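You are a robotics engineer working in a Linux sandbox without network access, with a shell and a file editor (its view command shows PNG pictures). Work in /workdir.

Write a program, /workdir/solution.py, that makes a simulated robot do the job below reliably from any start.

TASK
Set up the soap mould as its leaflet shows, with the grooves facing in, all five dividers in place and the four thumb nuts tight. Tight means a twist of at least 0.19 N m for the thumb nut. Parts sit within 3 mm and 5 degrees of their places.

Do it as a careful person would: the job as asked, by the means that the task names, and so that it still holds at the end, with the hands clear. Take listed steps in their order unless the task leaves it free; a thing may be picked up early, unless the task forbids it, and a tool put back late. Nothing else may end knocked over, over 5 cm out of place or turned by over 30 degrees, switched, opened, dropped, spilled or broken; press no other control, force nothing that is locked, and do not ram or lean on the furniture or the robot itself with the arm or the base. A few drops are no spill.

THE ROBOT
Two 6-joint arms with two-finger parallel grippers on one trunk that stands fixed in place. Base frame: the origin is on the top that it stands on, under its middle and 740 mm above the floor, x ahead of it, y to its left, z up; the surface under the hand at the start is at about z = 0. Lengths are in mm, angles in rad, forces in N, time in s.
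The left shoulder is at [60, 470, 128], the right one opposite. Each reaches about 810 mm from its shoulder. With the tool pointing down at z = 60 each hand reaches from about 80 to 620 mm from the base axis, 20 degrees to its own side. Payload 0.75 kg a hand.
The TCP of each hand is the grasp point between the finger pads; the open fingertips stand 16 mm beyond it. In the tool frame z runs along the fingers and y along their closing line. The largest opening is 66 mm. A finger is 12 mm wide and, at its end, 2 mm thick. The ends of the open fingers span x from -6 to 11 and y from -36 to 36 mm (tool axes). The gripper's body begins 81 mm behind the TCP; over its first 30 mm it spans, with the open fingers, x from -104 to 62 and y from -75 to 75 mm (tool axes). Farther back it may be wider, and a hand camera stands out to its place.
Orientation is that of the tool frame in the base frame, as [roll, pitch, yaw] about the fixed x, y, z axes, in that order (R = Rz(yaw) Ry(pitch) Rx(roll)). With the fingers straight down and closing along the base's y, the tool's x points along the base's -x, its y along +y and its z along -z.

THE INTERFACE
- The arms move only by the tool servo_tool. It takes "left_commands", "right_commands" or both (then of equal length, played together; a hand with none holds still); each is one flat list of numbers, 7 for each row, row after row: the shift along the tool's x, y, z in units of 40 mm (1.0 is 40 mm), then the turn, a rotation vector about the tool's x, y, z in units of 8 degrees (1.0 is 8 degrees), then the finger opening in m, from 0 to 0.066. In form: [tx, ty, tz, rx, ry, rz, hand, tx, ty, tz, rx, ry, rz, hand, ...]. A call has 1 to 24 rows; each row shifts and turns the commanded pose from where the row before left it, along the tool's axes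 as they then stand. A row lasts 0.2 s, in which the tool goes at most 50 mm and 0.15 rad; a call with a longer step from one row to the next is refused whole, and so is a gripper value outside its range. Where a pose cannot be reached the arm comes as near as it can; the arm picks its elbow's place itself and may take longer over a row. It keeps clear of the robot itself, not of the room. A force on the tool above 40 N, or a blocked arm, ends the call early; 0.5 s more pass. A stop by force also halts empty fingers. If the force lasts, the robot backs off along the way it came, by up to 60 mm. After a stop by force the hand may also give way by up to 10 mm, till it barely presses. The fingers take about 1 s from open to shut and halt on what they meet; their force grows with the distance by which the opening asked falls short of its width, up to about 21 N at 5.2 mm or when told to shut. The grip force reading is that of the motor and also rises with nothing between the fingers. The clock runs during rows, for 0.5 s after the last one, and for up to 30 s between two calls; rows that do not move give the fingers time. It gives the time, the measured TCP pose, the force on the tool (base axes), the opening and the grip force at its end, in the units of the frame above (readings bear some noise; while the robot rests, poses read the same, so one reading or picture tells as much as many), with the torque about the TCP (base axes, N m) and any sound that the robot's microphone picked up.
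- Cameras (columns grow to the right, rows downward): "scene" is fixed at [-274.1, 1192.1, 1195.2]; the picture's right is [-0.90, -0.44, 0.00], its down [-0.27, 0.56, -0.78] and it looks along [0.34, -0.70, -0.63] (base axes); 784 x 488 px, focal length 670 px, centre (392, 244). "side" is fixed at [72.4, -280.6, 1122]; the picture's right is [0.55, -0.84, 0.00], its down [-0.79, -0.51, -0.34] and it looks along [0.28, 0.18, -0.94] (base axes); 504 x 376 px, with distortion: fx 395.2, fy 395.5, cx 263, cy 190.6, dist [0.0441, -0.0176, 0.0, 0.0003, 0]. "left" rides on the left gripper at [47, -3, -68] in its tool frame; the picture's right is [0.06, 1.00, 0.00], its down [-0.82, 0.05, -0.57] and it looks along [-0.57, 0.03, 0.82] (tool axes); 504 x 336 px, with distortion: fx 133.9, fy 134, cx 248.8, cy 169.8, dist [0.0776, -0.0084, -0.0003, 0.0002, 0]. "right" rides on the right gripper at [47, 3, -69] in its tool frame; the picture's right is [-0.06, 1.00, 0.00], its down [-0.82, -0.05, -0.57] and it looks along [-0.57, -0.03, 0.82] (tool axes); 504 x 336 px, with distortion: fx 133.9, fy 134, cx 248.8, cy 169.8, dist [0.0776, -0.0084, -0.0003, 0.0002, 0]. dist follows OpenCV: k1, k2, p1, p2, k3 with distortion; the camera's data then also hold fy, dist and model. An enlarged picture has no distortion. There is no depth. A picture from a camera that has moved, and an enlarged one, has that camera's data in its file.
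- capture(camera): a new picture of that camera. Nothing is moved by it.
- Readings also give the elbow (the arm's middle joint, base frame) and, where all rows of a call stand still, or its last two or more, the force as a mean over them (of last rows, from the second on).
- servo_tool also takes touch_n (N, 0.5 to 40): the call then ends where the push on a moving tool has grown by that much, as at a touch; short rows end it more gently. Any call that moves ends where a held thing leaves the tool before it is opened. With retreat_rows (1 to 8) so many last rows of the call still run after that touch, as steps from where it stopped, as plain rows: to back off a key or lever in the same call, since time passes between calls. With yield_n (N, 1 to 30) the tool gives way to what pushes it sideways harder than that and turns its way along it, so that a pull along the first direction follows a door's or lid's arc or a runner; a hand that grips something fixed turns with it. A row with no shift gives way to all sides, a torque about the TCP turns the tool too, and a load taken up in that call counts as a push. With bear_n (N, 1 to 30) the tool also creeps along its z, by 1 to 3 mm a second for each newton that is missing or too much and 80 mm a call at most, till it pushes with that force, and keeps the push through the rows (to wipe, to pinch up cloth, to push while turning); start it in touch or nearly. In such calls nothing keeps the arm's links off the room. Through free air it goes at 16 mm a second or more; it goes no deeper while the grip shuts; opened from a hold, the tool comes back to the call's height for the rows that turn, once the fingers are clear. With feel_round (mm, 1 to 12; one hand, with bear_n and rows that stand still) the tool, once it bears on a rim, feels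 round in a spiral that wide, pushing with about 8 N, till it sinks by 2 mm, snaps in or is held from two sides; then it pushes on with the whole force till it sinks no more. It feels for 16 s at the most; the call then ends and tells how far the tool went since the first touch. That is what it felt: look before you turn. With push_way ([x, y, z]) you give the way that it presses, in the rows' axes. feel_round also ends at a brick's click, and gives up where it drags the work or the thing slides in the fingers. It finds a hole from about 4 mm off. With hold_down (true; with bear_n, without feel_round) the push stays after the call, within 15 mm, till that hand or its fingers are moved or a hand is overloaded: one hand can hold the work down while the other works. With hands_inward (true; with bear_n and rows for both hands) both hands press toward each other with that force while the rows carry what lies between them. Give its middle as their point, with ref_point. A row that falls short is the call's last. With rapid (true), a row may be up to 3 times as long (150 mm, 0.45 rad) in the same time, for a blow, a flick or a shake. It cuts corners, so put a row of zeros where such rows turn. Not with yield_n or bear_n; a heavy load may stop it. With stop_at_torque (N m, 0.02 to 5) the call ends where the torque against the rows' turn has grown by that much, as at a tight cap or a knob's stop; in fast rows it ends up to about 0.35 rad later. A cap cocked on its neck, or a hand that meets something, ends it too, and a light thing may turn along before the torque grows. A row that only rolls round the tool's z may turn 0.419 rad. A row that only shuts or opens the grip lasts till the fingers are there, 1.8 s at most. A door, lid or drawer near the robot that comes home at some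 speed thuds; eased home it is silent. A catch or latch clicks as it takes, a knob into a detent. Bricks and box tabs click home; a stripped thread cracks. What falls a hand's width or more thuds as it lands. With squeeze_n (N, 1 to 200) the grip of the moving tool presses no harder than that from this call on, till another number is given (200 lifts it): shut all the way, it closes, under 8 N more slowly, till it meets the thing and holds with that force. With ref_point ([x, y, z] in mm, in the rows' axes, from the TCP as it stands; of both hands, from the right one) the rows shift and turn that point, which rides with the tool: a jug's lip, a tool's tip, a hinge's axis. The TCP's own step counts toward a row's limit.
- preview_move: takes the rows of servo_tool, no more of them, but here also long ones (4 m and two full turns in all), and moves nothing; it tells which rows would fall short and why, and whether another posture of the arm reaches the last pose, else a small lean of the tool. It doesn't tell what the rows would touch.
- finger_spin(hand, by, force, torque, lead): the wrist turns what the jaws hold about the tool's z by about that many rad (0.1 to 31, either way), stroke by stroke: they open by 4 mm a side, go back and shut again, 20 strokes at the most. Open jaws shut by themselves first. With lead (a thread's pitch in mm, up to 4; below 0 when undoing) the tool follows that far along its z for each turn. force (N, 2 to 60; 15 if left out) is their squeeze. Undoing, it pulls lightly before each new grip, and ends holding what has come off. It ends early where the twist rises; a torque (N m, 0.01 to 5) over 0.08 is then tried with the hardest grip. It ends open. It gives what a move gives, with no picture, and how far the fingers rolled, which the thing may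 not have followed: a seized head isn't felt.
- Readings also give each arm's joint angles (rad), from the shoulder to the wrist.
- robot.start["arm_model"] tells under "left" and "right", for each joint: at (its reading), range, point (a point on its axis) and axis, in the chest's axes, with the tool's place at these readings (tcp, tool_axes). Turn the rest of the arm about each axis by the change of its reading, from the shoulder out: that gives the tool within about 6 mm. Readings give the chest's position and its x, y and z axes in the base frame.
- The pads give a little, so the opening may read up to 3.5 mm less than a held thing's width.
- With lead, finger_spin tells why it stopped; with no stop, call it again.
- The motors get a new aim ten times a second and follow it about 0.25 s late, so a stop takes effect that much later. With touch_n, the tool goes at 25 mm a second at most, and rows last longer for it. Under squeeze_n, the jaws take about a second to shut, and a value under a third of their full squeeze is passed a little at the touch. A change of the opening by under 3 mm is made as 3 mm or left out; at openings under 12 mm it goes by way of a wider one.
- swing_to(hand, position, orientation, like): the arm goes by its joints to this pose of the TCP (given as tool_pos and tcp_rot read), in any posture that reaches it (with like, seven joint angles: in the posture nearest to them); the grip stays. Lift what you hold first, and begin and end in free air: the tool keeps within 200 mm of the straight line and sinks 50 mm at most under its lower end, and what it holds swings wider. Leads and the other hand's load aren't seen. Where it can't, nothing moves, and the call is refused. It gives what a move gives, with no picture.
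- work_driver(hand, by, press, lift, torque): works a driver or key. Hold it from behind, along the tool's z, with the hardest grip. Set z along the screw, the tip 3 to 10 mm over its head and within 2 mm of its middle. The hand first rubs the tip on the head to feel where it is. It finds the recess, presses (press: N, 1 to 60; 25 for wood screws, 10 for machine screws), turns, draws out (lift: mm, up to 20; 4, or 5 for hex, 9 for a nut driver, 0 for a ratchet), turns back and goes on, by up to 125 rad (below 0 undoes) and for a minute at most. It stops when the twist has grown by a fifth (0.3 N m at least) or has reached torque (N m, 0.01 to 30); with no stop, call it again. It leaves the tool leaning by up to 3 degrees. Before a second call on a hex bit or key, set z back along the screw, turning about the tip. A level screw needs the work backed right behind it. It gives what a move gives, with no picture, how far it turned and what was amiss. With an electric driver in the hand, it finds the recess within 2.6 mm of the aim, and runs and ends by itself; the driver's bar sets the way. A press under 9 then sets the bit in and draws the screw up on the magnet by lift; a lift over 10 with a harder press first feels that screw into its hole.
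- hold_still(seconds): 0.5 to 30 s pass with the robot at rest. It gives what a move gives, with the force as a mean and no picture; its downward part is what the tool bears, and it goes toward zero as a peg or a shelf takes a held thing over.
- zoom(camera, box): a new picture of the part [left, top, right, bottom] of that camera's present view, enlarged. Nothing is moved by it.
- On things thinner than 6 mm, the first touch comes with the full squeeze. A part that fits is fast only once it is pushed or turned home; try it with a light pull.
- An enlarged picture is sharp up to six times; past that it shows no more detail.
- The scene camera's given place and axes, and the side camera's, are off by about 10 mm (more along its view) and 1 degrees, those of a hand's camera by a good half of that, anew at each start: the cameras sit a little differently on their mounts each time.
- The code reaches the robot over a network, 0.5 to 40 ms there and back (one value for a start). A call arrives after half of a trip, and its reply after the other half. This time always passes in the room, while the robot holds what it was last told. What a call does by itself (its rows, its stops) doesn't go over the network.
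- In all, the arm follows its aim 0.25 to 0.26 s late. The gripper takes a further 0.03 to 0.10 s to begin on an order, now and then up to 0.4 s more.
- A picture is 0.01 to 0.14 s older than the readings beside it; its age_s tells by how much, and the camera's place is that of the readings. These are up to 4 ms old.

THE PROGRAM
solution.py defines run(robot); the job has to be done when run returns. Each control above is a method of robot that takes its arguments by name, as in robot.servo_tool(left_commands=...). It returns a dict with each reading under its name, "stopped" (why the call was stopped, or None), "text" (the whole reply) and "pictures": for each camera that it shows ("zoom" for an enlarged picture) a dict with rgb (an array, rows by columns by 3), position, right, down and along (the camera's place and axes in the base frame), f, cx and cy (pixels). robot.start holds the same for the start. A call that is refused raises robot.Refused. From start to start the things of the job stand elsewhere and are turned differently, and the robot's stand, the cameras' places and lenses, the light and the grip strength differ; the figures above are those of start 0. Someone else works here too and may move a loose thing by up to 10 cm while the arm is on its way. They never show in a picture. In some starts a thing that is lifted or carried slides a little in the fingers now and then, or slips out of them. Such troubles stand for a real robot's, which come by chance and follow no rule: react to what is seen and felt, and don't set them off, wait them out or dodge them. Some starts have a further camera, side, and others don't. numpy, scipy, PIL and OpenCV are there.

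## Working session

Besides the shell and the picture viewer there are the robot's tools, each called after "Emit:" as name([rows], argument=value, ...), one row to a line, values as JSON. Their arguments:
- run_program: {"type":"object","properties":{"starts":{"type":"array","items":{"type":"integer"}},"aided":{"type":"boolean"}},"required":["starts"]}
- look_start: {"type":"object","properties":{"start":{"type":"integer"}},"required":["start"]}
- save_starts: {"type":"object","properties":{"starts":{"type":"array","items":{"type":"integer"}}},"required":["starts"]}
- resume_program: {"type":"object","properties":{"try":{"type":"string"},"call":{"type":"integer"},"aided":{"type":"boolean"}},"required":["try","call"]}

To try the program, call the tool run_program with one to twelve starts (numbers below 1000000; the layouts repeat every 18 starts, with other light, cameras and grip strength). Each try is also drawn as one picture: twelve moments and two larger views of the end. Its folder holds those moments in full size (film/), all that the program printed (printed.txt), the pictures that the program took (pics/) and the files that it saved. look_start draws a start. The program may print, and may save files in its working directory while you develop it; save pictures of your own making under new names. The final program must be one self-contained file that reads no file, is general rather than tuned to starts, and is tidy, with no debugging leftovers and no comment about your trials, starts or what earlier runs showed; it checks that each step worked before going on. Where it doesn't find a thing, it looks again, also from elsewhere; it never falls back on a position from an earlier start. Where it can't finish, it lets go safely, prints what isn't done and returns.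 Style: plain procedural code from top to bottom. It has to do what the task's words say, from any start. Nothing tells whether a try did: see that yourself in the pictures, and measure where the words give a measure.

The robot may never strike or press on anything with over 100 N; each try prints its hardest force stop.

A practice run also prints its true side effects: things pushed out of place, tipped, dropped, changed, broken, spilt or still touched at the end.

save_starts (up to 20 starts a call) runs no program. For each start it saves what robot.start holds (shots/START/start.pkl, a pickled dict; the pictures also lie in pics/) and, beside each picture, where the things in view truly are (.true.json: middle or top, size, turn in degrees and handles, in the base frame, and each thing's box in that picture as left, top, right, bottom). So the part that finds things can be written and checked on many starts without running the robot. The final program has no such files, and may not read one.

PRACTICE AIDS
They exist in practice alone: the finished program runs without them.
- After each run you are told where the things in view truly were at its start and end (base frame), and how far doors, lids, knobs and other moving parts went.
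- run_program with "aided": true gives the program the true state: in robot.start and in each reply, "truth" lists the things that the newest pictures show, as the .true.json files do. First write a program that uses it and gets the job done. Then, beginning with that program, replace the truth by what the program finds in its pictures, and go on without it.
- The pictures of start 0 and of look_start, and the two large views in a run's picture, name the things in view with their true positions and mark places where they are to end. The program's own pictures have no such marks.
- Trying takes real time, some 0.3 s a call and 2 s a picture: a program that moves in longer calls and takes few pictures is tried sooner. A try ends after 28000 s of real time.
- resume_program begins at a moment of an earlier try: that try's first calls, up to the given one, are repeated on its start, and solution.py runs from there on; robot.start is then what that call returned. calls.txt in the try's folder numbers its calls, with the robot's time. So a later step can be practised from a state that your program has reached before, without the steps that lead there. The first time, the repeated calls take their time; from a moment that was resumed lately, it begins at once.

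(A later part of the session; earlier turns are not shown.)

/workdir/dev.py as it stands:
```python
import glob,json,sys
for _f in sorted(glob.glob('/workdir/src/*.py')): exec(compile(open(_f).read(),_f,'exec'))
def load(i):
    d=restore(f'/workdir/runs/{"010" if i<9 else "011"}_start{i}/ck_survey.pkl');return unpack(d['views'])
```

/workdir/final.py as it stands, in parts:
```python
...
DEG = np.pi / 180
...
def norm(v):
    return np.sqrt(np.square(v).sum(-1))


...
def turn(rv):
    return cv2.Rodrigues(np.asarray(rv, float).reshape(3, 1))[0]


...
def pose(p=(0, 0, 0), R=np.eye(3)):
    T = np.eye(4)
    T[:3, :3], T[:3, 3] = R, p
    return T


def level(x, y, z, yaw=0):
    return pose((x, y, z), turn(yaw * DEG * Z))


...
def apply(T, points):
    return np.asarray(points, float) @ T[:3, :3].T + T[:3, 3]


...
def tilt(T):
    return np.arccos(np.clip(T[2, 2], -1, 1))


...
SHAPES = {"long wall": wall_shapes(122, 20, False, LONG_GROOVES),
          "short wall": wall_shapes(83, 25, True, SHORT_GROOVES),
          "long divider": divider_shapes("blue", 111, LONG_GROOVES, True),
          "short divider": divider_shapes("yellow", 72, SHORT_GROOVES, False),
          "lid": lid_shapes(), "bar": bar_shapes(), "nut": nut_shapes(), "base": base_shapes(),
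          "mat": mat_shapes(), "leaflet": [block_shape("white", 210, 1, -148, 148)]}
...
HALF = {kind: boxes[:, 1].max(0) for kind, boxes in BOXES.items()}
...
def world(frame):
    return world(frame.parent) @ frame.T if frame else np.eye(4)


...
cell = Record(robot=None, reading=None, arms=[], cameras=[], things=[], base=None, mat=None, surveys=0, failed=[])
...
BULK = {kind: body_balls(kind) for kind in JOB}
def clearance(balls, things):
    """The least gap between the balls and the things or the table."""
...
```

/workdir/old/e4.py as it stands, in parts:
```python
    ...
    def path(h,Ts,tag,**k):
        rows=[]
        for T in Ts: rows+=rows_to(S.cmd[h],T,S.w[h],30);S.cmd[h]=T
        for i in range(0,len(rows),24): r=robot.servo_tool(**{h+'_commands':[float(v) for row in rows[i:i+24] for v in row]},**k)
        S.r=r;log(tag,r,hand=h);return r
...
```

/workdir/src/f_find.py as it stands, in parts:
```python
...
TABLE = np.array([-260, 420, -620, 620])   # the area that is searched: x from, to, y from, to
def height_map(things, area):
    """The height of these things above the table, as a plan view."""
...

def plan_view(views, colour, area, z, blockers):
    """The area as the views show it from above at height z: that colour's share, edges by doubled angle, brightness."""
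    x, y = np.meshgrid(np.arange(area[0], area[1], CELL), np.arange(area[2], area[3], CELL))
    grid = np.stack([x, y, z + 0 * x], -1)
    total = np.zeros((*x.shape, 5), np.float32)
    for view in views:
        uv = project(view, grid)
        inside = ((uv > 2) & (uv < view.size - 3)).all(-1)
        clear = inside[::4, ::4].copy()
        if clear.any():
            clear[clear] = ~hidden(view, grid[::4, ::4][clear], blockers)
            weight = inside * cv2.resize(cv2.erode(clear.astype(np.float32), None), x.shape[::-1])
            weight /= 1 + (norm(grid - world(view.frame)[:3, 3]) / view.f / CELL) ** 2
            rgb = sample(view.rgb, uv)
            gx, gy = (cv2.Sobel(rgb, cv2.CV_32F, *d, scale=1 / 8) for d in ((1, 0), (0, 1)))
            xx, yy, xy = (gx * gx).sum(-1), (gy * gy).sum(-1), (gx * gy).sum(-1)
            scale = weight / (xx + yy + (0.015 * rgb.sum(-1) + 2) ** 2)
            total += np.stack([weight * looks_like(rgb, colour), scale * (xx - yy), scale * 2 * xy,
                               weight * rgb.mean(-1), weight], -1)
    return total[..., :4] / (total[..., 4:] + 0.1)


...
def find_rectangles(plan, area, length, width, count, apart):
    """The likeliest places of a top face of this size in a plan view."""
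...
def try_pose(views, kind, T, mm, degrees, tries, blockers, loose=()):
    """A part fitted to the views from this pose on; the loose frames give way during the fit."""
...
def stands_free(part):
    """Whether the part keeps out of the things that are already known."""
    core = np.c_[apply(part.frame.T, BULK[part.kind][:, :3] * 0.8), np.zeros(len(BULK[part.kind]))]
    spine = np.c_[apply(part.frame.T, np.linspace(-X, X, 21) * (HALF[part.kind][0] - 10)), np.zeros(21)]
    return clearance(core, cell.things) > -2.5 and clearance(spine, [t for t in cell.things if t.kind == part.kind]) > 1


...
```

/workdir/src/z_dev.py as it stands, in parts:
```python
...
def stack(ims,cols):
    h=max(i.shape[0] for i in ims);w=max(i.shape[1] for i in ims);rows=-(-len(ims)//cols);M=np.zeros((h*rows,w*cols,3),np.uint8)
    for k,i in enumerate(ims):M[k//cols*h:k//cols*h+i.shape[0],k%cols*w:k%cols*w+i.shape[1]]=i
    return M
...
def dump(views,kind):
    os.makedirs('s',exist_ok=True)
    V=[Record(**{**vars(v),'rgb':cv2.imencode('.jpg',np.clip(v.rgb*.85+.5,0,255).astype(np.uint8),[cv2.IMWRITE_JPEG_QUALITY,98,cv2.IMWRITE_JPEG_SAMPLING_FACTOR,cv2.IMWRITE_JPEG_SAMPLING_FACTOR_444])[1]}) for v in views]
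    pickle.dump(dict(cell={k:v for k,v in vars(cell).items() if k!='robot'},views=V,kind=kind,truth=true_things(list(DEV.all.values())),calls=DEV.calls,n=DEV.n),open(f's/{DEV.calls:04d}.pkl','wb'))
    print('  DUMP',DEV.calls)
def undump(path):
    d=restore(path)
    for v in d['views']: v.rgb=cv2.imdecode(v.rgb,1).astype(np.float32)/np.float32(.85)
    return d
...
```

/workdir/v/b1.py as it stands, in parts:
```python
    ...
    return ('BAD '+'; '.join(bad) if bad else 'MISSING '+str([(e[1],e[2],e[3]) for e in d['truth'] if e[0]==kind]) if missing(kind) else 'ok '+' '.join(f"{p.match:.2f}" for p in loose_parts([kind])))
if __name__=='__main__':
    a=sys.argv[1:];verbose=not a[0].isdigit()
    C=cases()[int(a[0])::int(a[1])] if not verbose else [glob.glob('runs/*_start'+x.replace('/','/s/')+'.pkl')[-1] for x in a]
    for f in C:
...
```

View /tmp/m.jpg

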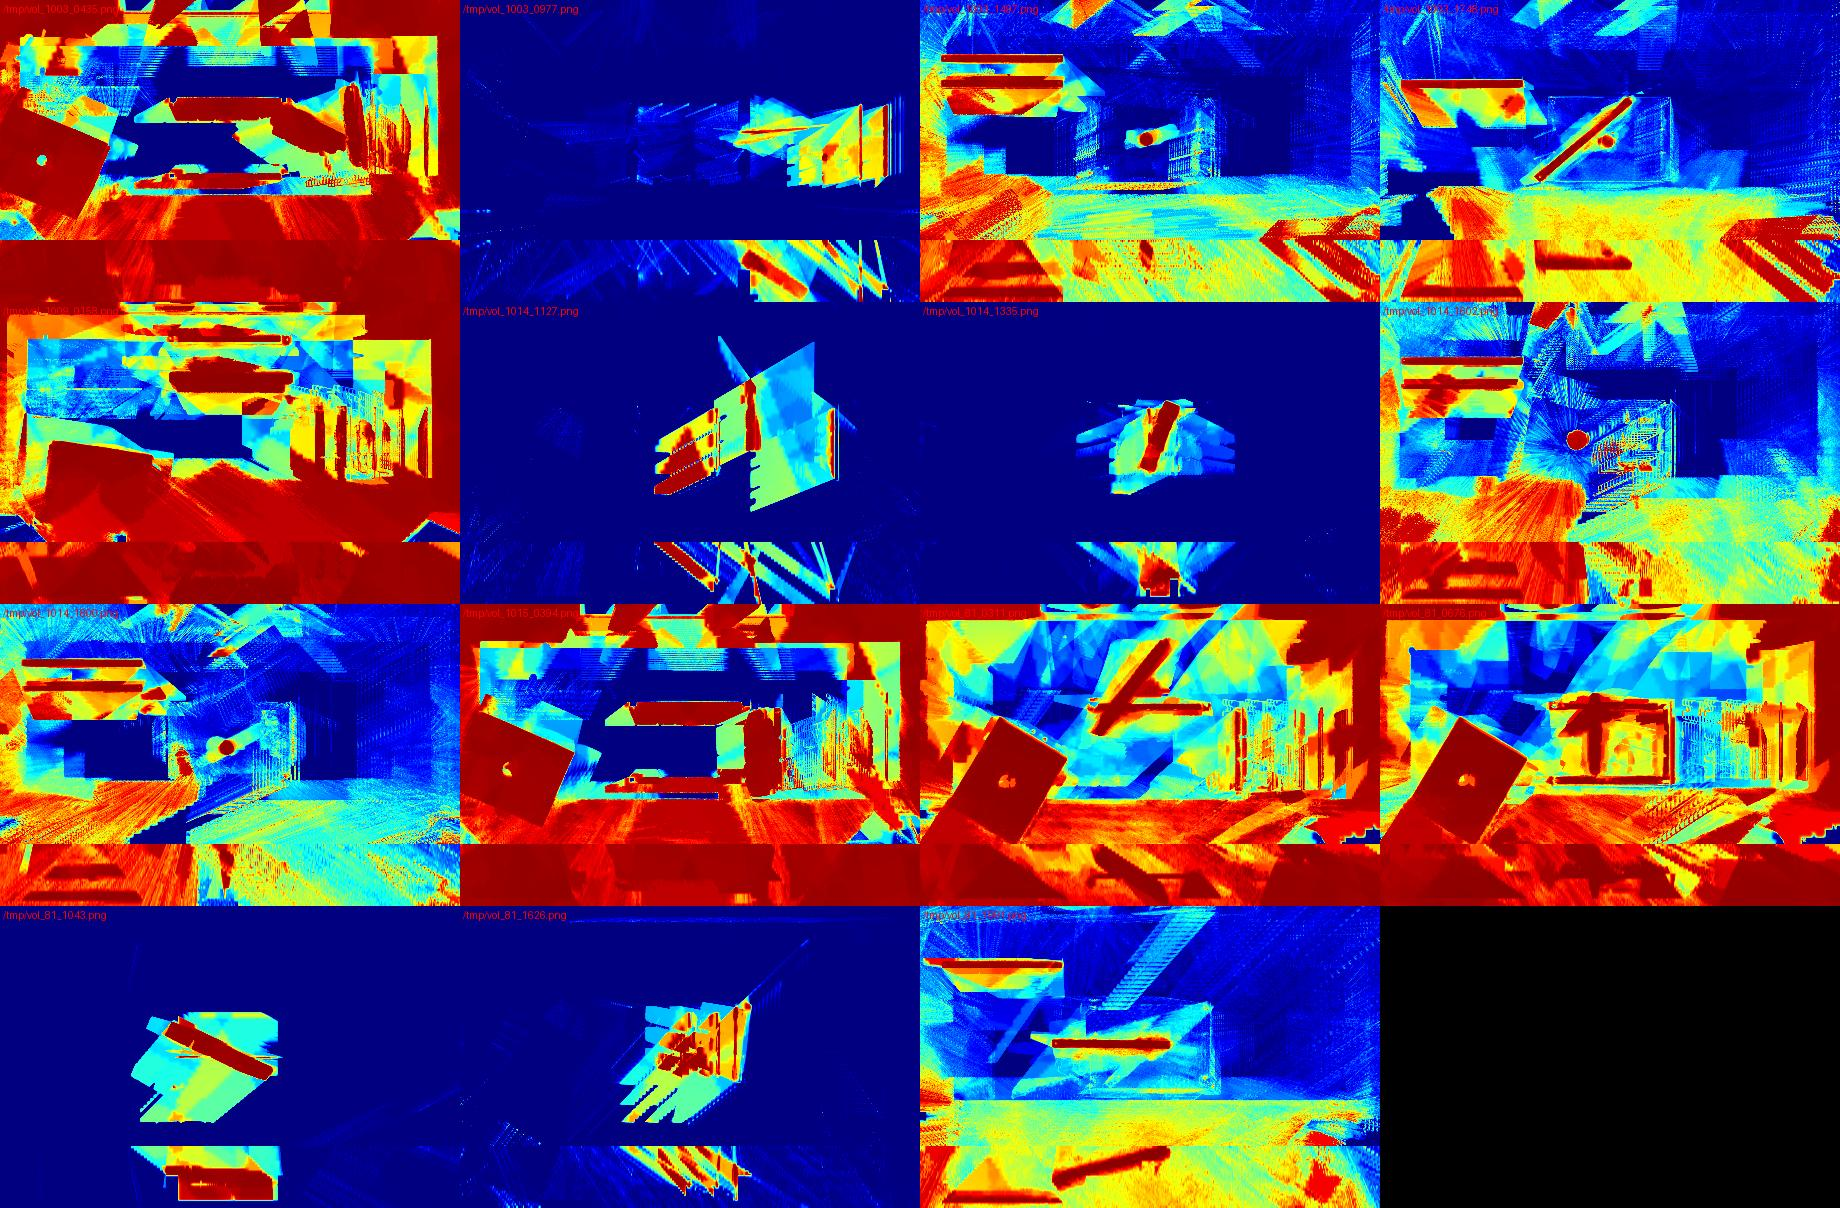

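```bash
cd /workdir && cat > v/b3.py <<'EOF'
import sys,glob
exec(open('v/b1.py').read().split("if __name__")[0])
def props(views,kind):
    out=[]
    known=cv2.dilate(height_map([t for t in cell.things if t.shapes[0].colour==SHAPES[kind][0].colour],TABLE),np.ones((5,5)))
    length,thick,high=2*HALF[kind]
    for z in range(30,125,18):
        plan=plan_view(views,SHAPES[kind][0].colour,TABLE,z,cell.things)
        if kind!='lid': plan=plan*(known==0)[...,None]
        for width in (thick,high) if kind not in('lid','bar') else (thick,):
            out+=[(s,x,y,z,yaw,width) for s,x,y,yaw in find_rectangles(plan,TABLE,length-20*('wall' in kind),width,3,(length,22))]
    return sorted(out,reverse=True)
for x in sys.argv[1:]:
    f=glob.glob('runs/*_start'+x.replace('/','/s/')+'.pkl')[-1]
    d=undump(f);kind=d['kind'];views=d['views'];t=time.time()
    E=[(e[1],e[2],e[3]) for e in d['truth'] if e[0]==kind and all(norm(world(q.frame)[:3,3]-e[1])>6 for q in cell.things if q.kind==kind)]
    P=props(views,kind)
    print('==',x,kind,round(time.time()-t),E)
    n=0
    for k,p in enumerate(P):
        near=norm(np.array(p[1:3])-E[0][0][:2])<45
        if near and n<4 or k<2: print('   ',k,'*' if near else ' ',np.round(p,3));n+=near
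EOF
export OMP_NUM_THREADS=1 OPENBLAS_NUM_THREADS=1; (python v/b3.py 1003/0435 1003/0977 1003/1497 1003/1748 1009/0158 1014/1127 1014/1335 > /tmp/b0.txt 2>&1 &  python v/b3.py 1014/1602 1014/1800 1015/0394 81/0311 81/0676 81/1043 81/1626 81/1991 > /tmp/b1.txt 2>&1; wait); cat /tmp/b0.txt /tmp/b1.txt | cut -c1-170 | sed 's/  */ /g'
```

```text
== 1003/0435 short wall 22 [(array([ 18., -158., 45.]), 65.0, 51)]
 0 [ 0.28 -6. 588. 102. 2.5 16. ]
 1 [ 0.24 50. 18. 120. 92.5 16. ]
 3 * [ 0.22 16. -150. 66. 62.5 50. ]
 4 * [ 0.22 14. -166. 48. 65. 50. ]
 5 * [ 0.22 16. -150. 84. 57.5 16. ]
 6 * [ 0.2 32. -156. 66. 72.5 16. ]
== 1003/0977 short divider 26 [(array([ 19., -173., 63.]), -87.0, 33)]
 0 [ 0.17 -6. -380. 48. 177.5 4. ]
 1 [ 0.13 -6. -330. 48. 0. 4. ]
 10 * [ 0.05 18. -180. 66. 95. 4. ]
 11 * [ 0.05 20. -188. 84. 95. 4. ]
 20 * [ 0.03 18. -152. 102. 95. 4. ]
 21 * [ 0.03 16. -180. 30. 97.5 4. ]
== 1003/1497 lid 18 [(array([ 2., 9., 100.]), 88.0, 10)]
 0 * [ 0.58 -4. 14. 102. 85. 166. ]
 1 * [ 0.53 4. 14. 84. 85. 166. ]
 2 * [ 0.43 -10. 22. 120. 87.5 166. ]
 3 * [ 0.36 -18. 10. 102. 95. 166. ]
== 1003/1748 bar 20 [(array([ 0., 51., 83.]), 130.0, 0)]
 0 * [ 0.37 0. 50. 84. 130. 16. ]
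 1 [ 0.1 78. 278. 66. 90. 16. ]
 2 * [ 0.09 -4. 58. 102. 130. 16. ]
 6 * [ 0.05 10. 56. 84. 125. 16. ]
 7 * [ 0.04 -12. 78. 120. 130. 16. ]
== 1009/0158 long wall 23 [(array([117., -3., 18.]), -90.0, 90)]
 0 * [ 0.42 116. 8. 30. 90. 40. ]
 1 * [ 0.22 116. 8. 30. 82.5 16. ]
 2 * [ 0.21 104. 2. 30. 90. 16. ]
 3 * [ 0.2 128. 8. 30. 90. 16. ]
== 1014/1127 short divider 20 [(array([ 53., -121., 93.]), 0.0, 0)]
 0 [ 0.35 -18. 0. 102. 177.5 4. ]
 1 [ 0.34 -30. 22. 120. 177.5 4. ]
 2 * [ 0.3 54. -122. 102. 177.5 4. ]
 3 * [ 0.25 54. -122. 84. 177.5 4. ]
 4 * [ 0.17 52. -128. 66. 0. 4. ]
 5 * [ 0.17 52. -136. 30. 0. 4. ]
== 1014/1335 short divider 21 [(array([ 10., -19., 65.]), 158.0, 91)]
 0 * [ 0.13 -16. -24. 66. 157.5 4. ]
 1 * [ 0.11 2. -26. 84. 167.5 4. ]
 2 * [ 0.11 14. -20. 66. 162.5 32. ]
 3 * [ 0.07 16. -18. 66. 175. 4. ]
== 1014/1602 lid 17 [(array([ -1., 71., 109.]), 80.0, 13)]
 0 * [ 0.25 -10. 72. 120. 77.5 166. ]
 1 * [ 0.24 -4. 76. 102. 75. 166. ]
 2 * [ 0.21 -24. 100. 120. 170. 166. ]
 3 * [ 0.2 4. 68. 84. 77.5 166. ]
== 1014/1800 lid 17 [(array([-8., 6., 93.]), -157.0, 0)]
 0 * [ 0.49 -8. 4. 84. 22.5 166. ]
 1 * [ 0.25 -10. 4. 102. 20. 166. ]
 2 * [ 0.21 -20. 24. 102. 20. 166. ]
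 3 * [ 0.2 -12. 16. 84. 17.5 166. ]
== 1015/0394 short wall 23 [(array([ -22., -144., 32.]), 2.0, 50)]
 0 * [ 0.38 -12. -144. 48. 7.5 16. ]
 1 * [ 0.38 -22. -144. 66. 10. 16. ]
 2 * [ 0.34 -26. -132. 84. 7.5 16. ]
 3 * [ 0.34 -18. -130. 102. 5. 16. ]
== 81/0311 long wall 27 [(array([116., 35., 73.]), 143.0, 25)]
 0 [ 0.16 108. 492. 120. 0. 40. ]
 1 [ 0.16 258. 360. 84. 95. 16. ]
== 81/0676 short wall 24 [(array([22., 29., 75.]), 180.0, 22)]
 0 [ 0.2 -90. -484. 84. 87.5 16. ]
 1 [ 0.18 -102. -482. 84. 85. 16. ]
== 81/1043 long divider 22 [(array([-12., 23., 74.]), -115.0, 89)]
 0 * [ 0.14 -12. 32. 84. 60. 4. ]
 1 * [ 0.12 -10. 32. 84. 65. 32. ]
 2 * [ 0.11 0. 10. 66. 65. 4. ]
 3 * [ 0.1 2. 10. 30. 60. 4. ]
== 81/1626 short divider 23 [(array([ 3., -90., 78.]), -1.0, 5)]
 0 * [ 0.17 2. -92. 84. 177.5 4. ]
 1 [ 0.12 -10. 14. 66. 0. 4. ]
 2 * [ 0.09 4. -84. 84. 175. 32. ]
 3 * [ 0.09 -10. -92. 66. 0. 4. ]
 7 * [ 0.07 0. -76. 102. 172.5 4. ]
== 81/1991 bar 18 [(array([ 3., 77., 94.]), -91.0, 14)]
 0 * [ 0.11 4. 76. 120. 87.5 16. ]
 1 * [ 0.09 -10. 68. 120. 97.5 16. ]
 2 * [ 0.08 2. 96. 84. 87.5 16. ]
 3 * [ 0.07 4. 96. 102. 87.5 16. ]
```

```bash
cd /workdir && python - <<'EOF'
s=open('src/f_find.py').read()
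s=s.replace('''def plan_view(views, colour, area, z, blockers):
    """The area as the views show it from above at height z: that colour's share, edges by doubled angle, brightness."""''','''def plan_view(views, colour, area, z, blockers, plane=np.eye(4)):
    """What the views show at height z over an area of a plane: that colour's share, edges by doubled angle, brightness."""''')
s=s.replace("grid = np.stack([x, y, z + 0 * x], -1)","grid = apply(plane, np.stack([x, y, z + 0 * x], -1))")
open('src/f_find.py','w').write(s)
EOF
cat > v/b4.py <<'EOF'
import sys,glob
exec(open('v/b1.py').read().split("if __name__")[0])
def lost_at(f):
    n=int(os.path.basename(f)[:-4]);p=None
    for l in open(os.path.dirname(f)+'/../log.txt'):
        if 'DROP' in l: p=np.array(l.split('[')[1].split(']')[0].split(),float)
        if 'DUMP' in l and int(l.split()[1])==n: return p+np.random.default_rng(n).normal(0,15,3)
def props(views,kind,spot):
    out=[];area=np.array([-1,1,-1,1])*int(HALF[kind][0]+80)
    for (slope,heading),height in product([(0,0),*product((22,44),range(0,360,45))],range(10,140,16)):
        plane=level(*spot[:2],height,heading)@pose(R=turn(slope*DEG*Y))
        plan=plan_view(views,SHAPES[kind][0].colour,area,0,cell.things,plane)
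        for lying in (0,1) if kind not in('lid','bar') else (0,):
            rest=pose(R=turn(lying*90*DEG*X));length,width,high=abs(rest[:3,:3]@HALF[kind])*2
            for s,x,y,yaw in find_rectangles(plan,area,length-20*(kind=='long wall'),width,2,(length,22)):
                T=plane@level(x,y,5.6 if kind=='lid' else -high/2,yaw)@rest
                core=np.c_[apply(T,BULK[kind][:,:3]*.8),np.zeros(len(BULK[kind]))]
                out.append((s,T,clearance(core,cell.things),slope,lying))
    return sorted(out,key=lambda p:-p[0])
if __name__=='__main__':
  for x in sys.argv[1:]:
    f=glob.glob('runs/*_start'+x.replace('/','/s/')+'.pkl')[-1]
    d=undump(f);kind=d['kind'];views=d['views'];t=time.time()
    E=[(e[1],e[2],e[3]) for e in d['truth'] if e[0]==kind and all(norm(world(q.frame)[:3,3]-e[1])>6 for q in cell.things if q.kind==kind)]
    P=props(views,kind,lost_at(f));pickle.dump(P,open('/tmp/P_'+x.replace('/','_'),'wb'))
    print('==',x,kind,round(time.time()-t),E)
    n=0;t=time.time();out=[]
    for k,p in enumerate([p for p in P if p[2]>-8][:40]):
        g=try_pose(views,kind,p[1],6,12,24,cell.things)
        out.append((round(g.match,2),k,round(p[0],2),int(norm(p[1][:3,3]-E[0][0])),int(norm(g.frame.T[:3,3]-E[0][0])),round(tilt(g.frame.T)/DEG),g.shown,stands_free(g)))
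    print('   fits',round(time.time()-t),[tuple(map(float,o)) for o in sorted(out,reverse=True)[:6]])
EOF
export OMP_NUM_THREADS=1 OPENBLAS_NUM_THREADS=1; (python v/b4.py 1003/0435 1003/0977 1003/1497 1003/1748 1009/0158 1014/1127 1014/1335 > /tmp/b0.txt 2>&1 &  python v/b4.py 1014/1602 1014/1800 1015/0394 81/0311 81/0676 81/1043 81/1626 81/1991 > /tmp/b1.txt 2>&1; wait); cat /tmp/b0.txt /tmp/b1.txt | sed 's/  */ /g; s/\.0\([,)]\)/\1/g' | cut -c1-300
```

```text
Still running in the background as job /tmp/bash_jobs.1000/a02338729f0c (pid 4480).
```

```bash
cat /tmp/bash_jobs.1000/a02338729f0c/rc 2>/dev/null; ps aux | grep b4.py | head -3; cat /tmp/b0.txt /tmp/b1.txt | sed 's/  */ /g; s/\.0\([,)]\)/\1/g' | cut -c1-300
```

```text
0
agent     4642  0.0  0.0   4320  2656 ?        S    08:11   0:00 grep b4.py
== 1003/0435 short wall 56 [(array([ 18., -158., 45.]), 65, 51)]
 fits 4 [(0.44, 11, 0.23000000417232513, 89, 91, 9, 717, 0), (0.44, 3, 0.3199999928474426, 80, 91, 9, 718, 0), (0.42, 27, 0.20999999344348907, 18, 0, 129, 898, 1), (0.42, 25, 0.20999999344348907, 25, 0, 129, 899, 1), (0.42, 20, 0.20999999344348907, 16, 0, 129, 898, 1), (0.42, 17, 0.2199999988079071,
== 1003/0977 short divider 72 [(array([ 19., -173., 63.]), -87, 33)]
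 fits 3 [(0.5, 3, 0.15000000596046448, 168, 174, 0, 480, 0), (0.49, 17, 0.10000000149011612, 172, 174, 0, 487, 0), (0.46, 21, 0.09000000357627869, 150, 174, 0, 404, 0), (0.44, 19, 0.09000000357627869, 150, 174, 1, 383, 0), (0.36, 15, 0.10000000149011612, 13, 1, 33, 563, 1), (0.36, 0, 0.1700000017881
== 1003/1497 lid 66 [(array([ 2., 9., 100.]), 88, 10)]
 fits 7 [(0.46, 35, 0.23999999463558197, 26, 1, 10, 1114, 1), (0.46, 31, 0.25999999046325684, 14, 1, 10, 1112, 1), (0.46, 19, 0.3100000023841858, 21, 1, 10, 1114, 1), (0.46, 13, 0.33000001311302185, 16, 1, 10, 1112, 1), (0.46, 12, 0.33000001311302185, 13, 1, 10, 1113, 1), (0.46, 6, 0.379999995231628
== 1003/1748 bar 108 [(array([ 0., 51., 83.]), 130, 0)]
 fits 5 [(0.33, 12, 0.07000000029802322, 24, 0, 2, 898, 1), (0.32, 19, 0.05999999865889549, 37, 0, 1, 932, 1), (0.3, 30, 0.05000000074505806, 26, 0, 1, 924, 1), (0.3, 26, 0.05999999865889549, 17, 0, 1, 929, 1), (0.3, 11, 0.07000000029802322, 13, 0, 1, 916, 1), (0.3, 5, 0.12999999523162842, 9, 0, 1, 
== 1009/0158 long wall 104 [(array([117., -3., 18.]), -90, 90)]
 fits 5 [(0.47, 26, 0.15000000596046448, 30, 0, 90, 983, 1), (0.46, 37, 0.14000000059604645, 16, 0, 90, 1220, 1), (0.45, 32, 0.15000000596046448, 15, 0, 90, 1223, 1), (0.39, 27, 0.15000000596046448, 20, 0, 91, 1159, 1), (0.39, 11, 0.18000000715255737, 19, 0, 91, 1156, 1), (0.39, 8, 0.189999997615814
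== 1014/1127 short divider 51 [(array([ 53., -121., 93.]), 0, 0)]
 fits 2 [(0.47, 38, 0.15000000596046448, 15, 0, 0, 367, 1), (0.46, 37, 0.15000000596046448, 12, 0, 1, 351, 1), (0.46, 34, 0.1599999964237213, 11, 0, 0, 375, 1), (0.46, 18, 0.2199999988079071, 19, 0, 0, 374, 1), (0.46, 12, 0.27000001072883606, 11, 0, 1, 347, 1), (0.46, 1, 0.5699999928474426, 3, 0, 0,
== 1014/1335 short divider 70 [(array([ 10., -19., 65.]), 158, 91)]
 fits 4 [(0.45, 30, 0.12999999523162842, 11, 0, 91, 793, 1), (0.45, 6, 0.23000000417232513, 5, 0, 91, 793, 1), (0.44, 24, 0.14000000059604645, 11, 0, 91, 795, 1), (0.44, 12, 0.1599999964237213, 17, 0, 91, 794, 1), (0.44, 2, 0.3700000047683716, 1, 0, 91, 794, 1), (0.37, 33, 0.12999999523162842, 14, 0
== 1014/1602 lid 56 [(array([ -1., 71., 109.]), 80, 13)]
 fits 3 [(0.44, 17, 0.18000000715255737, 8, 1, 13, 269, 1), (0.44, 8, 0.2199999988079071, 12, 1, 13, 267, 1), (0.44, 5, 0.23999999463558197, 5, 1, 13, 269, 1), (0.44, 4, 0.23999999463558197, 24, 1, 13, 267, 1), (0.44, 3, 0.23999999463558197, 18, 1, 13, 267, 1), (0.44, 1, 0.25999999046325684, 9, 1, 1
== 1014/1800 lid 65 [(array([-8., 6., 93.]), -157, 0)]
 fits 7 [(0.43, 37, 0.12999999523162842, 16, 1, 0, 837, 1), (0.43, 35, 0.12999999523162842, 15, 1, 0, 840, 1), (0.43, 30, 0.12999999523162842, 16, 1, 0, 838, 1), (0.43, 26, 0.14000000059604645, 18, 1, 0, 839, 1), (0.43, 19, 0.15000000596046448, 22, 1, 0, 841, 1), (0.43, 15, 0.1599999964237213, 15, 1
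== 1015/0394 short wall 54 [(array([ -22., -144., 32.]), 2, 50)]
 fits 4 [(0.52, 14, 0.4000000059604645, 39, 36, 0, 672, 0), (0.51, 25, 0.3799999952316284, 25, 36, 0, 460, 0), (0.4, 3, 0.4699999988079071, 27, 36, 0, 727, 0), (0.36, 23, 0.3799999952316284, 11, 0, 49, 584, 1), (0.36, 1, 0.4699999988079071, 1, 0, 49, 583, 1), (0.26, 36, 0.3700000047683716, 23, 38, 1
== 81/0311 long wall 135 [(array([116., 35., 73.]), 143, 25)]
 fits 5 [(0.44, 0, 0.2199999988079071, 9, 1, 25, 679, 1), (0.43, 39, 0.09000000357627869, 20, 1, 25, 677, 1), (0.4, 28, 0.10000000149011612, 15, 1, 25, 600, 1), (0.4, 12, 0.12999999523162842, 69, 60, 0, 821, 0), (0.38, 15, 0.12999999523162842, 18, 12, 30, 541, 1), (0.35, 4, 0.20000000298023224, 24, 
== 81/0676 short wall 83 [(array([22., 29., 75.]), 180, 22)]
 fits 5 [(0.49, 39, 0.18000000715255737, 10, 1, 22, 918, 1), (0.49, 9, 0.23000000417232513, 7, 1, 22, 916, 1), (0.49, 2, 0.3100000023841858, 5, 1, 22, 916, 1), (0.49, 0, 0.3499999940395355, 5, 1, 22, 915, 1), (0.48, 36, 0.18000000715255737, 14, 1, 22, 882, 1), (0.48, 19, 0.20999999344348907, 9, 1, 2
== 81/1043 long divider 84 [(array([-12., 23., 74.]), -115, 89)]
 fits 4 [(0.45, 34, 0.11999999731779099, 17, 1, 89, 791, 1), (0.45, 33, 0.11999999731779099, 12, 1, 89, 791, 1), (0.45, 10, 0.17000000178813934, 15, 0, 89, 791, 1), (0.44, 36, 0.11999999731779099, 16, 0, 89, 586, 1), (0.44, 30, 0.11999999731779099, 13, 0, 89, 586, 1), (0.44, 16, 0.14000000059604645,
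== 81/1626 short divider 55 [(array([ 3., -90., 78.]), -1, 5)]
 fits 4 [(0.43, 3, 0.20999999344348907, 7, 1, 5, 524, 1), (0.42, 37, 0.10999999940395355, 16, 1, 5, 586, 1), (0.42, 1, 0.28999999165534973, 14, 1, 5, 540, 1), (0.41, 28, 0.11999999731779099, 27, 1, 5, 586, 1), (0.41, 23, 0.12999999523162842, 20, 1, 5, 589, 1), (0.41, 22, 0.12999999523162842, 16, 1, 
== 81/1991 bar 114 [(array([ 3., 77., 94.]), -91, 14)]
 fits 5 [(0.35, 12, 0.10000000149011612, 18, 1, 14, 1131, 1), (0.35, 6, 0.11999999731779099, 22, 1, 14, 1125, 1), (0.34, 26, 0.07999999821186066, 22, 1, 14, 961, 1), (0.34, 24, 0.07999999821186066, 16, 1, 14, 955, 1), (0.34, 22, 0.09000000357627869, 20, 1, 14, 958, 1), (0.34, 14, 0.09000000357627869
```

```bash
cd /workdir && for d in runs/03[34]_start*; do echo "$d: $(awk '/missing/{exit} /find lid/{print}' $d/log.txt | sed 's/  */ /g; s/find lid//' | tr '\n' ';' | cut -c1-200) $(grep -m1 ' missing' $d/log.txt)"; done; grep -E "find lid|LOST lid|PLAN lid|missing" runs/033_start1014/log.txt | head -40 | cut -c1-140
```

```text
runs/033_start1001:   0 0 [-38. 327. 32.] 0.46 0.46 1086;   missing []
runs/033_start1014:   0 0 [348. 320. 21.] 0.13 0.11 408;  0 1 [ 328. -335. 32.] 0.11 0.14 474;   missing ['lid']
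runs/033_start345678:   0 0 [-95. 289. 31.] 0.53 0.53 833;   missing []
runs/033_start456789:   0 0 [-26. 373. 33.] 0.4 0.4 984;   missing []
runs/033_start45679:   0 0 [-45. 372. 32.] 0.39 0.36 838;   missing []
runs/033_start56780:   0 0 [-54. 323. 31.] 0.51 0.5 958;   missing []
runs/033_start7777:   0 0 [-96. 266. 32.] 0.63 0.63 553;   missing []
runs/033_start912345:   0 0 [-61. 308. 32.] 0.49 0.49 769;   missing []
runs/033_start99991:   0 0 [-95. 266. 31.] 0.53 0.53 826;   missing []
runs/034_start1003:   0 0 [-44. 372. 32.] 0.4 0.4 1226;   missing []
runs/034_start1009:   0 0 [-95. 267. 31.] 0.5 0.49 1146;   missing []
runs/034_start1014:   0 0 [-95. 289. 32.] 0.44 0.44 1174;   missing []
runs/034_start1015:   0 0 [-51. 358. 32.] 0.42 0.41 1172;   missing []
runs/034_start80:   0 0 [-54. 322. 31.] 0.48 0.48 1322;   missing []
runs/034_start81:   0 0 [-76. 285. 31.] 0.49 0.48 1205;   missing []
runs/034_start82:   0 0 [-59. 271. 31.] 0.57 0.57 1220;   missing []
runs/034_start83:   0 0 [-37. 326. 31.] 0.46 0.45 1237;   missing []
runs/034_start99991:   0 0 [-95. 266. 31.] 0.5 0.5 1166;   missing []
  find lid 0 0 [348. 320.  21.] 0.13 0.11 408
  find lid 0 1 [ 328. -335.   32.] 0.11 0.14 474
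  missing ['lid']
  find lid 0 0 [ 332. -318.   28.] 0.11 0.19 397
  find lid 0 1 [339. 368.  28.] 0.1 0.1 603
  missing ['lid']
  find lid 0 0 [-95. 289.  31.] 0.47 0.47 852
  missing []
PLAN lid [-95.45 288.7   31.43] 0.1 l[x0 l0]>goal(-1,-1,82 y90 t0)
   LOST lid
  find lid 0 0 [ 336. -321.   19.] 0.23 0.23 1099
  missing []
PLAN lid [ 335.57 -321.06   19.03] 1.3 r[x0 l24]>goal(-1,-1,82 y90 t0)
   LOST lid
  find lid 0 0 [ 332. -321.   29.] 0.19 0.17 681
  find lid 0 0 [333. 332.  27.] 0.15 0.13 690
  find lid 0 0 [  37. -519.   30.] 0.11 0.17 420
  find lid 0 0 [  15. -520.   30.] 0.11 0.17 419
  find lid 0 1 [ 334. -348.   20.] 0.15 0.1 685
  missing ['lid']
  find lid 0 0 [ 334. -320.   26.] 0.19 0.19 455
  find lid 0 0 [334. 332.  27.] 0.11 0.15 419
  missing ['lid']
  find lid 0 0 [ 331. -319.   30.] 0.12 0.19 397
  missing ['lid']
  find lid 0 0 [334. 331.  25.] 0.11 0.14 334
  find lid 0 0 [ 326. -429.   30.] 0.11 0.12 399
  missing ['lid']
  find lid 0 0 [ 335. -326.   28.] 0.23 0.24 1093
  missing []
PLAN lid [ 334.63 -325.79   27.75] 0.6 r[x0 l16]>goal(-1,-1,82 y90 t0)
   LOST lid
  find lid 0 0 [ 330. -318.   35.] 0.23 0.21 691
  find lid 0 0 [  37. -519.   30.] 0.11 0.18 418
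  find lid 0 0 [  16. -522.   28.] 0.11 0.17 418
  find lid 0 1 [ 334. -351.   20.] 0.15 0.1 711
  missing ['lid']
```

```bash
cd /workdir && grep -n -B4 "CHANGED" runs/034_start82/log.txt | grep -v "travel\|CHECKPOINT\|^--" | sed -n 1,24p | cut -c1-230; grep -n -B4 "CHANGED" runs/034_start82/log.txt | grep -v "travel\|CHECKPOINT\|^--" | tail -8 | cut -c1-230
```

```text
841-PLAN short divider [  22.82 -197.8    34.7 ] 0.0 r[x0 l0]>goal(-1,-1,43 y-0 t0)
843-[177 c1085] inspect short divider:0.72/495 mat:0.40/249 base:0.30/459 long divider:0.20/252 right d[ 0.1  1.  -0.4 -0.1  0.2 -0. ] part d[ 0.5  0.7  0.6 -0.1 -0.1 -0. ]
844-      turns [0.82, 0.83, 0.83, 0.64, 0.7, 0.68, 0.65, 0.6, 0.56]
845:   CHANGED 29.50833260932995 0.004687959494990125 truth [  22. -198.   35.] y70 t7 est-truth [ -9.7 -27.   -4.7] y70.5 t6.9
847-PLAN short divider [  12.26 -225.01   30.33] 0.0 r[x0 l0]>goal(-1,-1,43 y-0 t0)
848-      move [ 1.2 -0.9 -3.2] 0.66 
849-[178 c1092] inspect short divider:0.60/527 mat:0.47/306 base:0.26/370 long wall:0.17/243 right d[ 1.2  0.1 -0.5 -0.1  0.  -0. ] part d[-1.3 -0.6  1.8 -0.2 -0.3  0. ]
850-      turns [0.67, 0.71, 0.73, 0.62, 0.62, 0.64, 0.65, 0.7, 0.62]
851:   CHANGED 31.336910720136732 0.007776293629016756 truth [  22. -198.   35.] y70 t7 est-truth [-19.7 -56.5  -8. ] y70.5 t7.0
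853-PLAN short divider [   2.28 -254.52   26.97] 0.0 r[x0 l0]>goal(-1,-2,43 y0 t0)
854-      move [-0.1  1.8  4.1] 0.57 
855-[179 c1099] inspect short divider:0.48/523 mat:0.47/334 base:0.29/311 long wall:0.13/83 long wall:0.18/168 right d[ 1.  -0.  -0.4 -0.1  0.1 -0.1] part d[-0.5 -0.5  1.1 -0.8 -0.5  0.1]
856-      turns [0.5, 0.37, 0.41, 0.39, 0.41, 0.52, 0.53, 0.52, 0.55]
857:   CHANGED 38.48345501364926 0.016003193264743948 truth [  22. -198.   35.] y70 t7 est-truth [ -6.6 -20.8  -2.1] y70.6 t7.3
859-PLAN short divider [  50.6  -197.28   35.3 ] 0.0 r[x0 l0]>goal(-1,-2,43 y0 t0)
860-      move [ 0.3 -1.4 -4.7] 0.7 
861-[180 c1106] inspect short divider:0.73/487 mat:0.48/238 base:0.22/380 short wall:0.15/85 right d[ 1.3  0.8 -0.7  0.   0.1  0.1] part d[ 0.1  0.6  1.7 -0.2  0.2 -0.1]
862-      turns [0.84, 0.84, 0.67, 0.7, 0.71, 0.7, 0.69, 0.69, 0.67]
863:   CHANGED 39.906104195742294 0.009669210573048502 truth [  50. -197.   35.] y79 t7 est-truth [ -8.  -39.1  -2.5] y78.6 t7.3
865-PLAN short divider [  41.96 -236.14   32.5 ] 0.0 r[x0 l0]>goal(-1,-2,43 y0 t0)
866-      move [0.4 3.5 1.9] 0.73 
867-[181 c1113] inspect short divider:0.62/517 mat:0.50/272 base:0.24/322 long divider:0.19/114 long wall:0.10/57 short wall:0.18/63 right d[ 1.   0.2 -0.4 -0.2  0.1 -0. ] part d[-1.1 -0.5 -0.8 -0.8  0.1 -0. ]
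868-      turns [0.68, 0.65, 0.56, 0.58, 0.61, 0.62, 0.64, 0.66, 0.73]
869:   CHANGED 39.54533423563396 0.016142335778247696 truth [  50. -197.   35.] y79 t7 est-truth [ 0.2 -0.7  1.6] y78.6 t7.1
1083-[217 c1365] inspect short divider:0.63/509 mat:0.50/272 base:0.26/324 long divider:0.16/109 long wall:0.08/53 short wall:0.16/61 right d[ 0.7  0.  -0.3 -0.1 -0.  -0. ] part d[-6.1 -0.4  0.3 -0.4 -0.1  0. ]
1084-      turns [0.68, 0.5, 0.64, 0.56, 0.59, 0.57, 0.62, 0.65, 0.71]
1085:   CHANGED 39.74593538748548 0.008653725897075876 truth [  50. -197.   35.] y79 t7 est-truth [ 0.3 -1.   1.2] y78.6 t7.2
1087-PLAN short divider [  50.32 -198.01   36.17] 0.0 r[x0 l0]>goal(-1,-2,43 y-0 t0)
1088-      move [ 0.6 -1.5 -2.1] 0.24 
1089-[218 c1372] inspect short divider:0.73/495 mat:0.48/246 base:0.21/384 long wall:0.19/76 short wall:0.16/82 right d[ 0.6  0.3 -0.5 -0.   0.2 -0. ] part d[ 0.4  0.3  0.6 -0.   0.2 -0. ]
1090-      turns [0.84, 0.85, 0.68, 0.69, 0.71, 0.71, 0.7, 0.69, 0.68]
1091:   CHANGED 39.60683587493321 0.01530004865182922 truth [  50. -197.   35.] y79 t7 est-truth [ -8.  -39.5  -3.3] y78.6 t7.3
```

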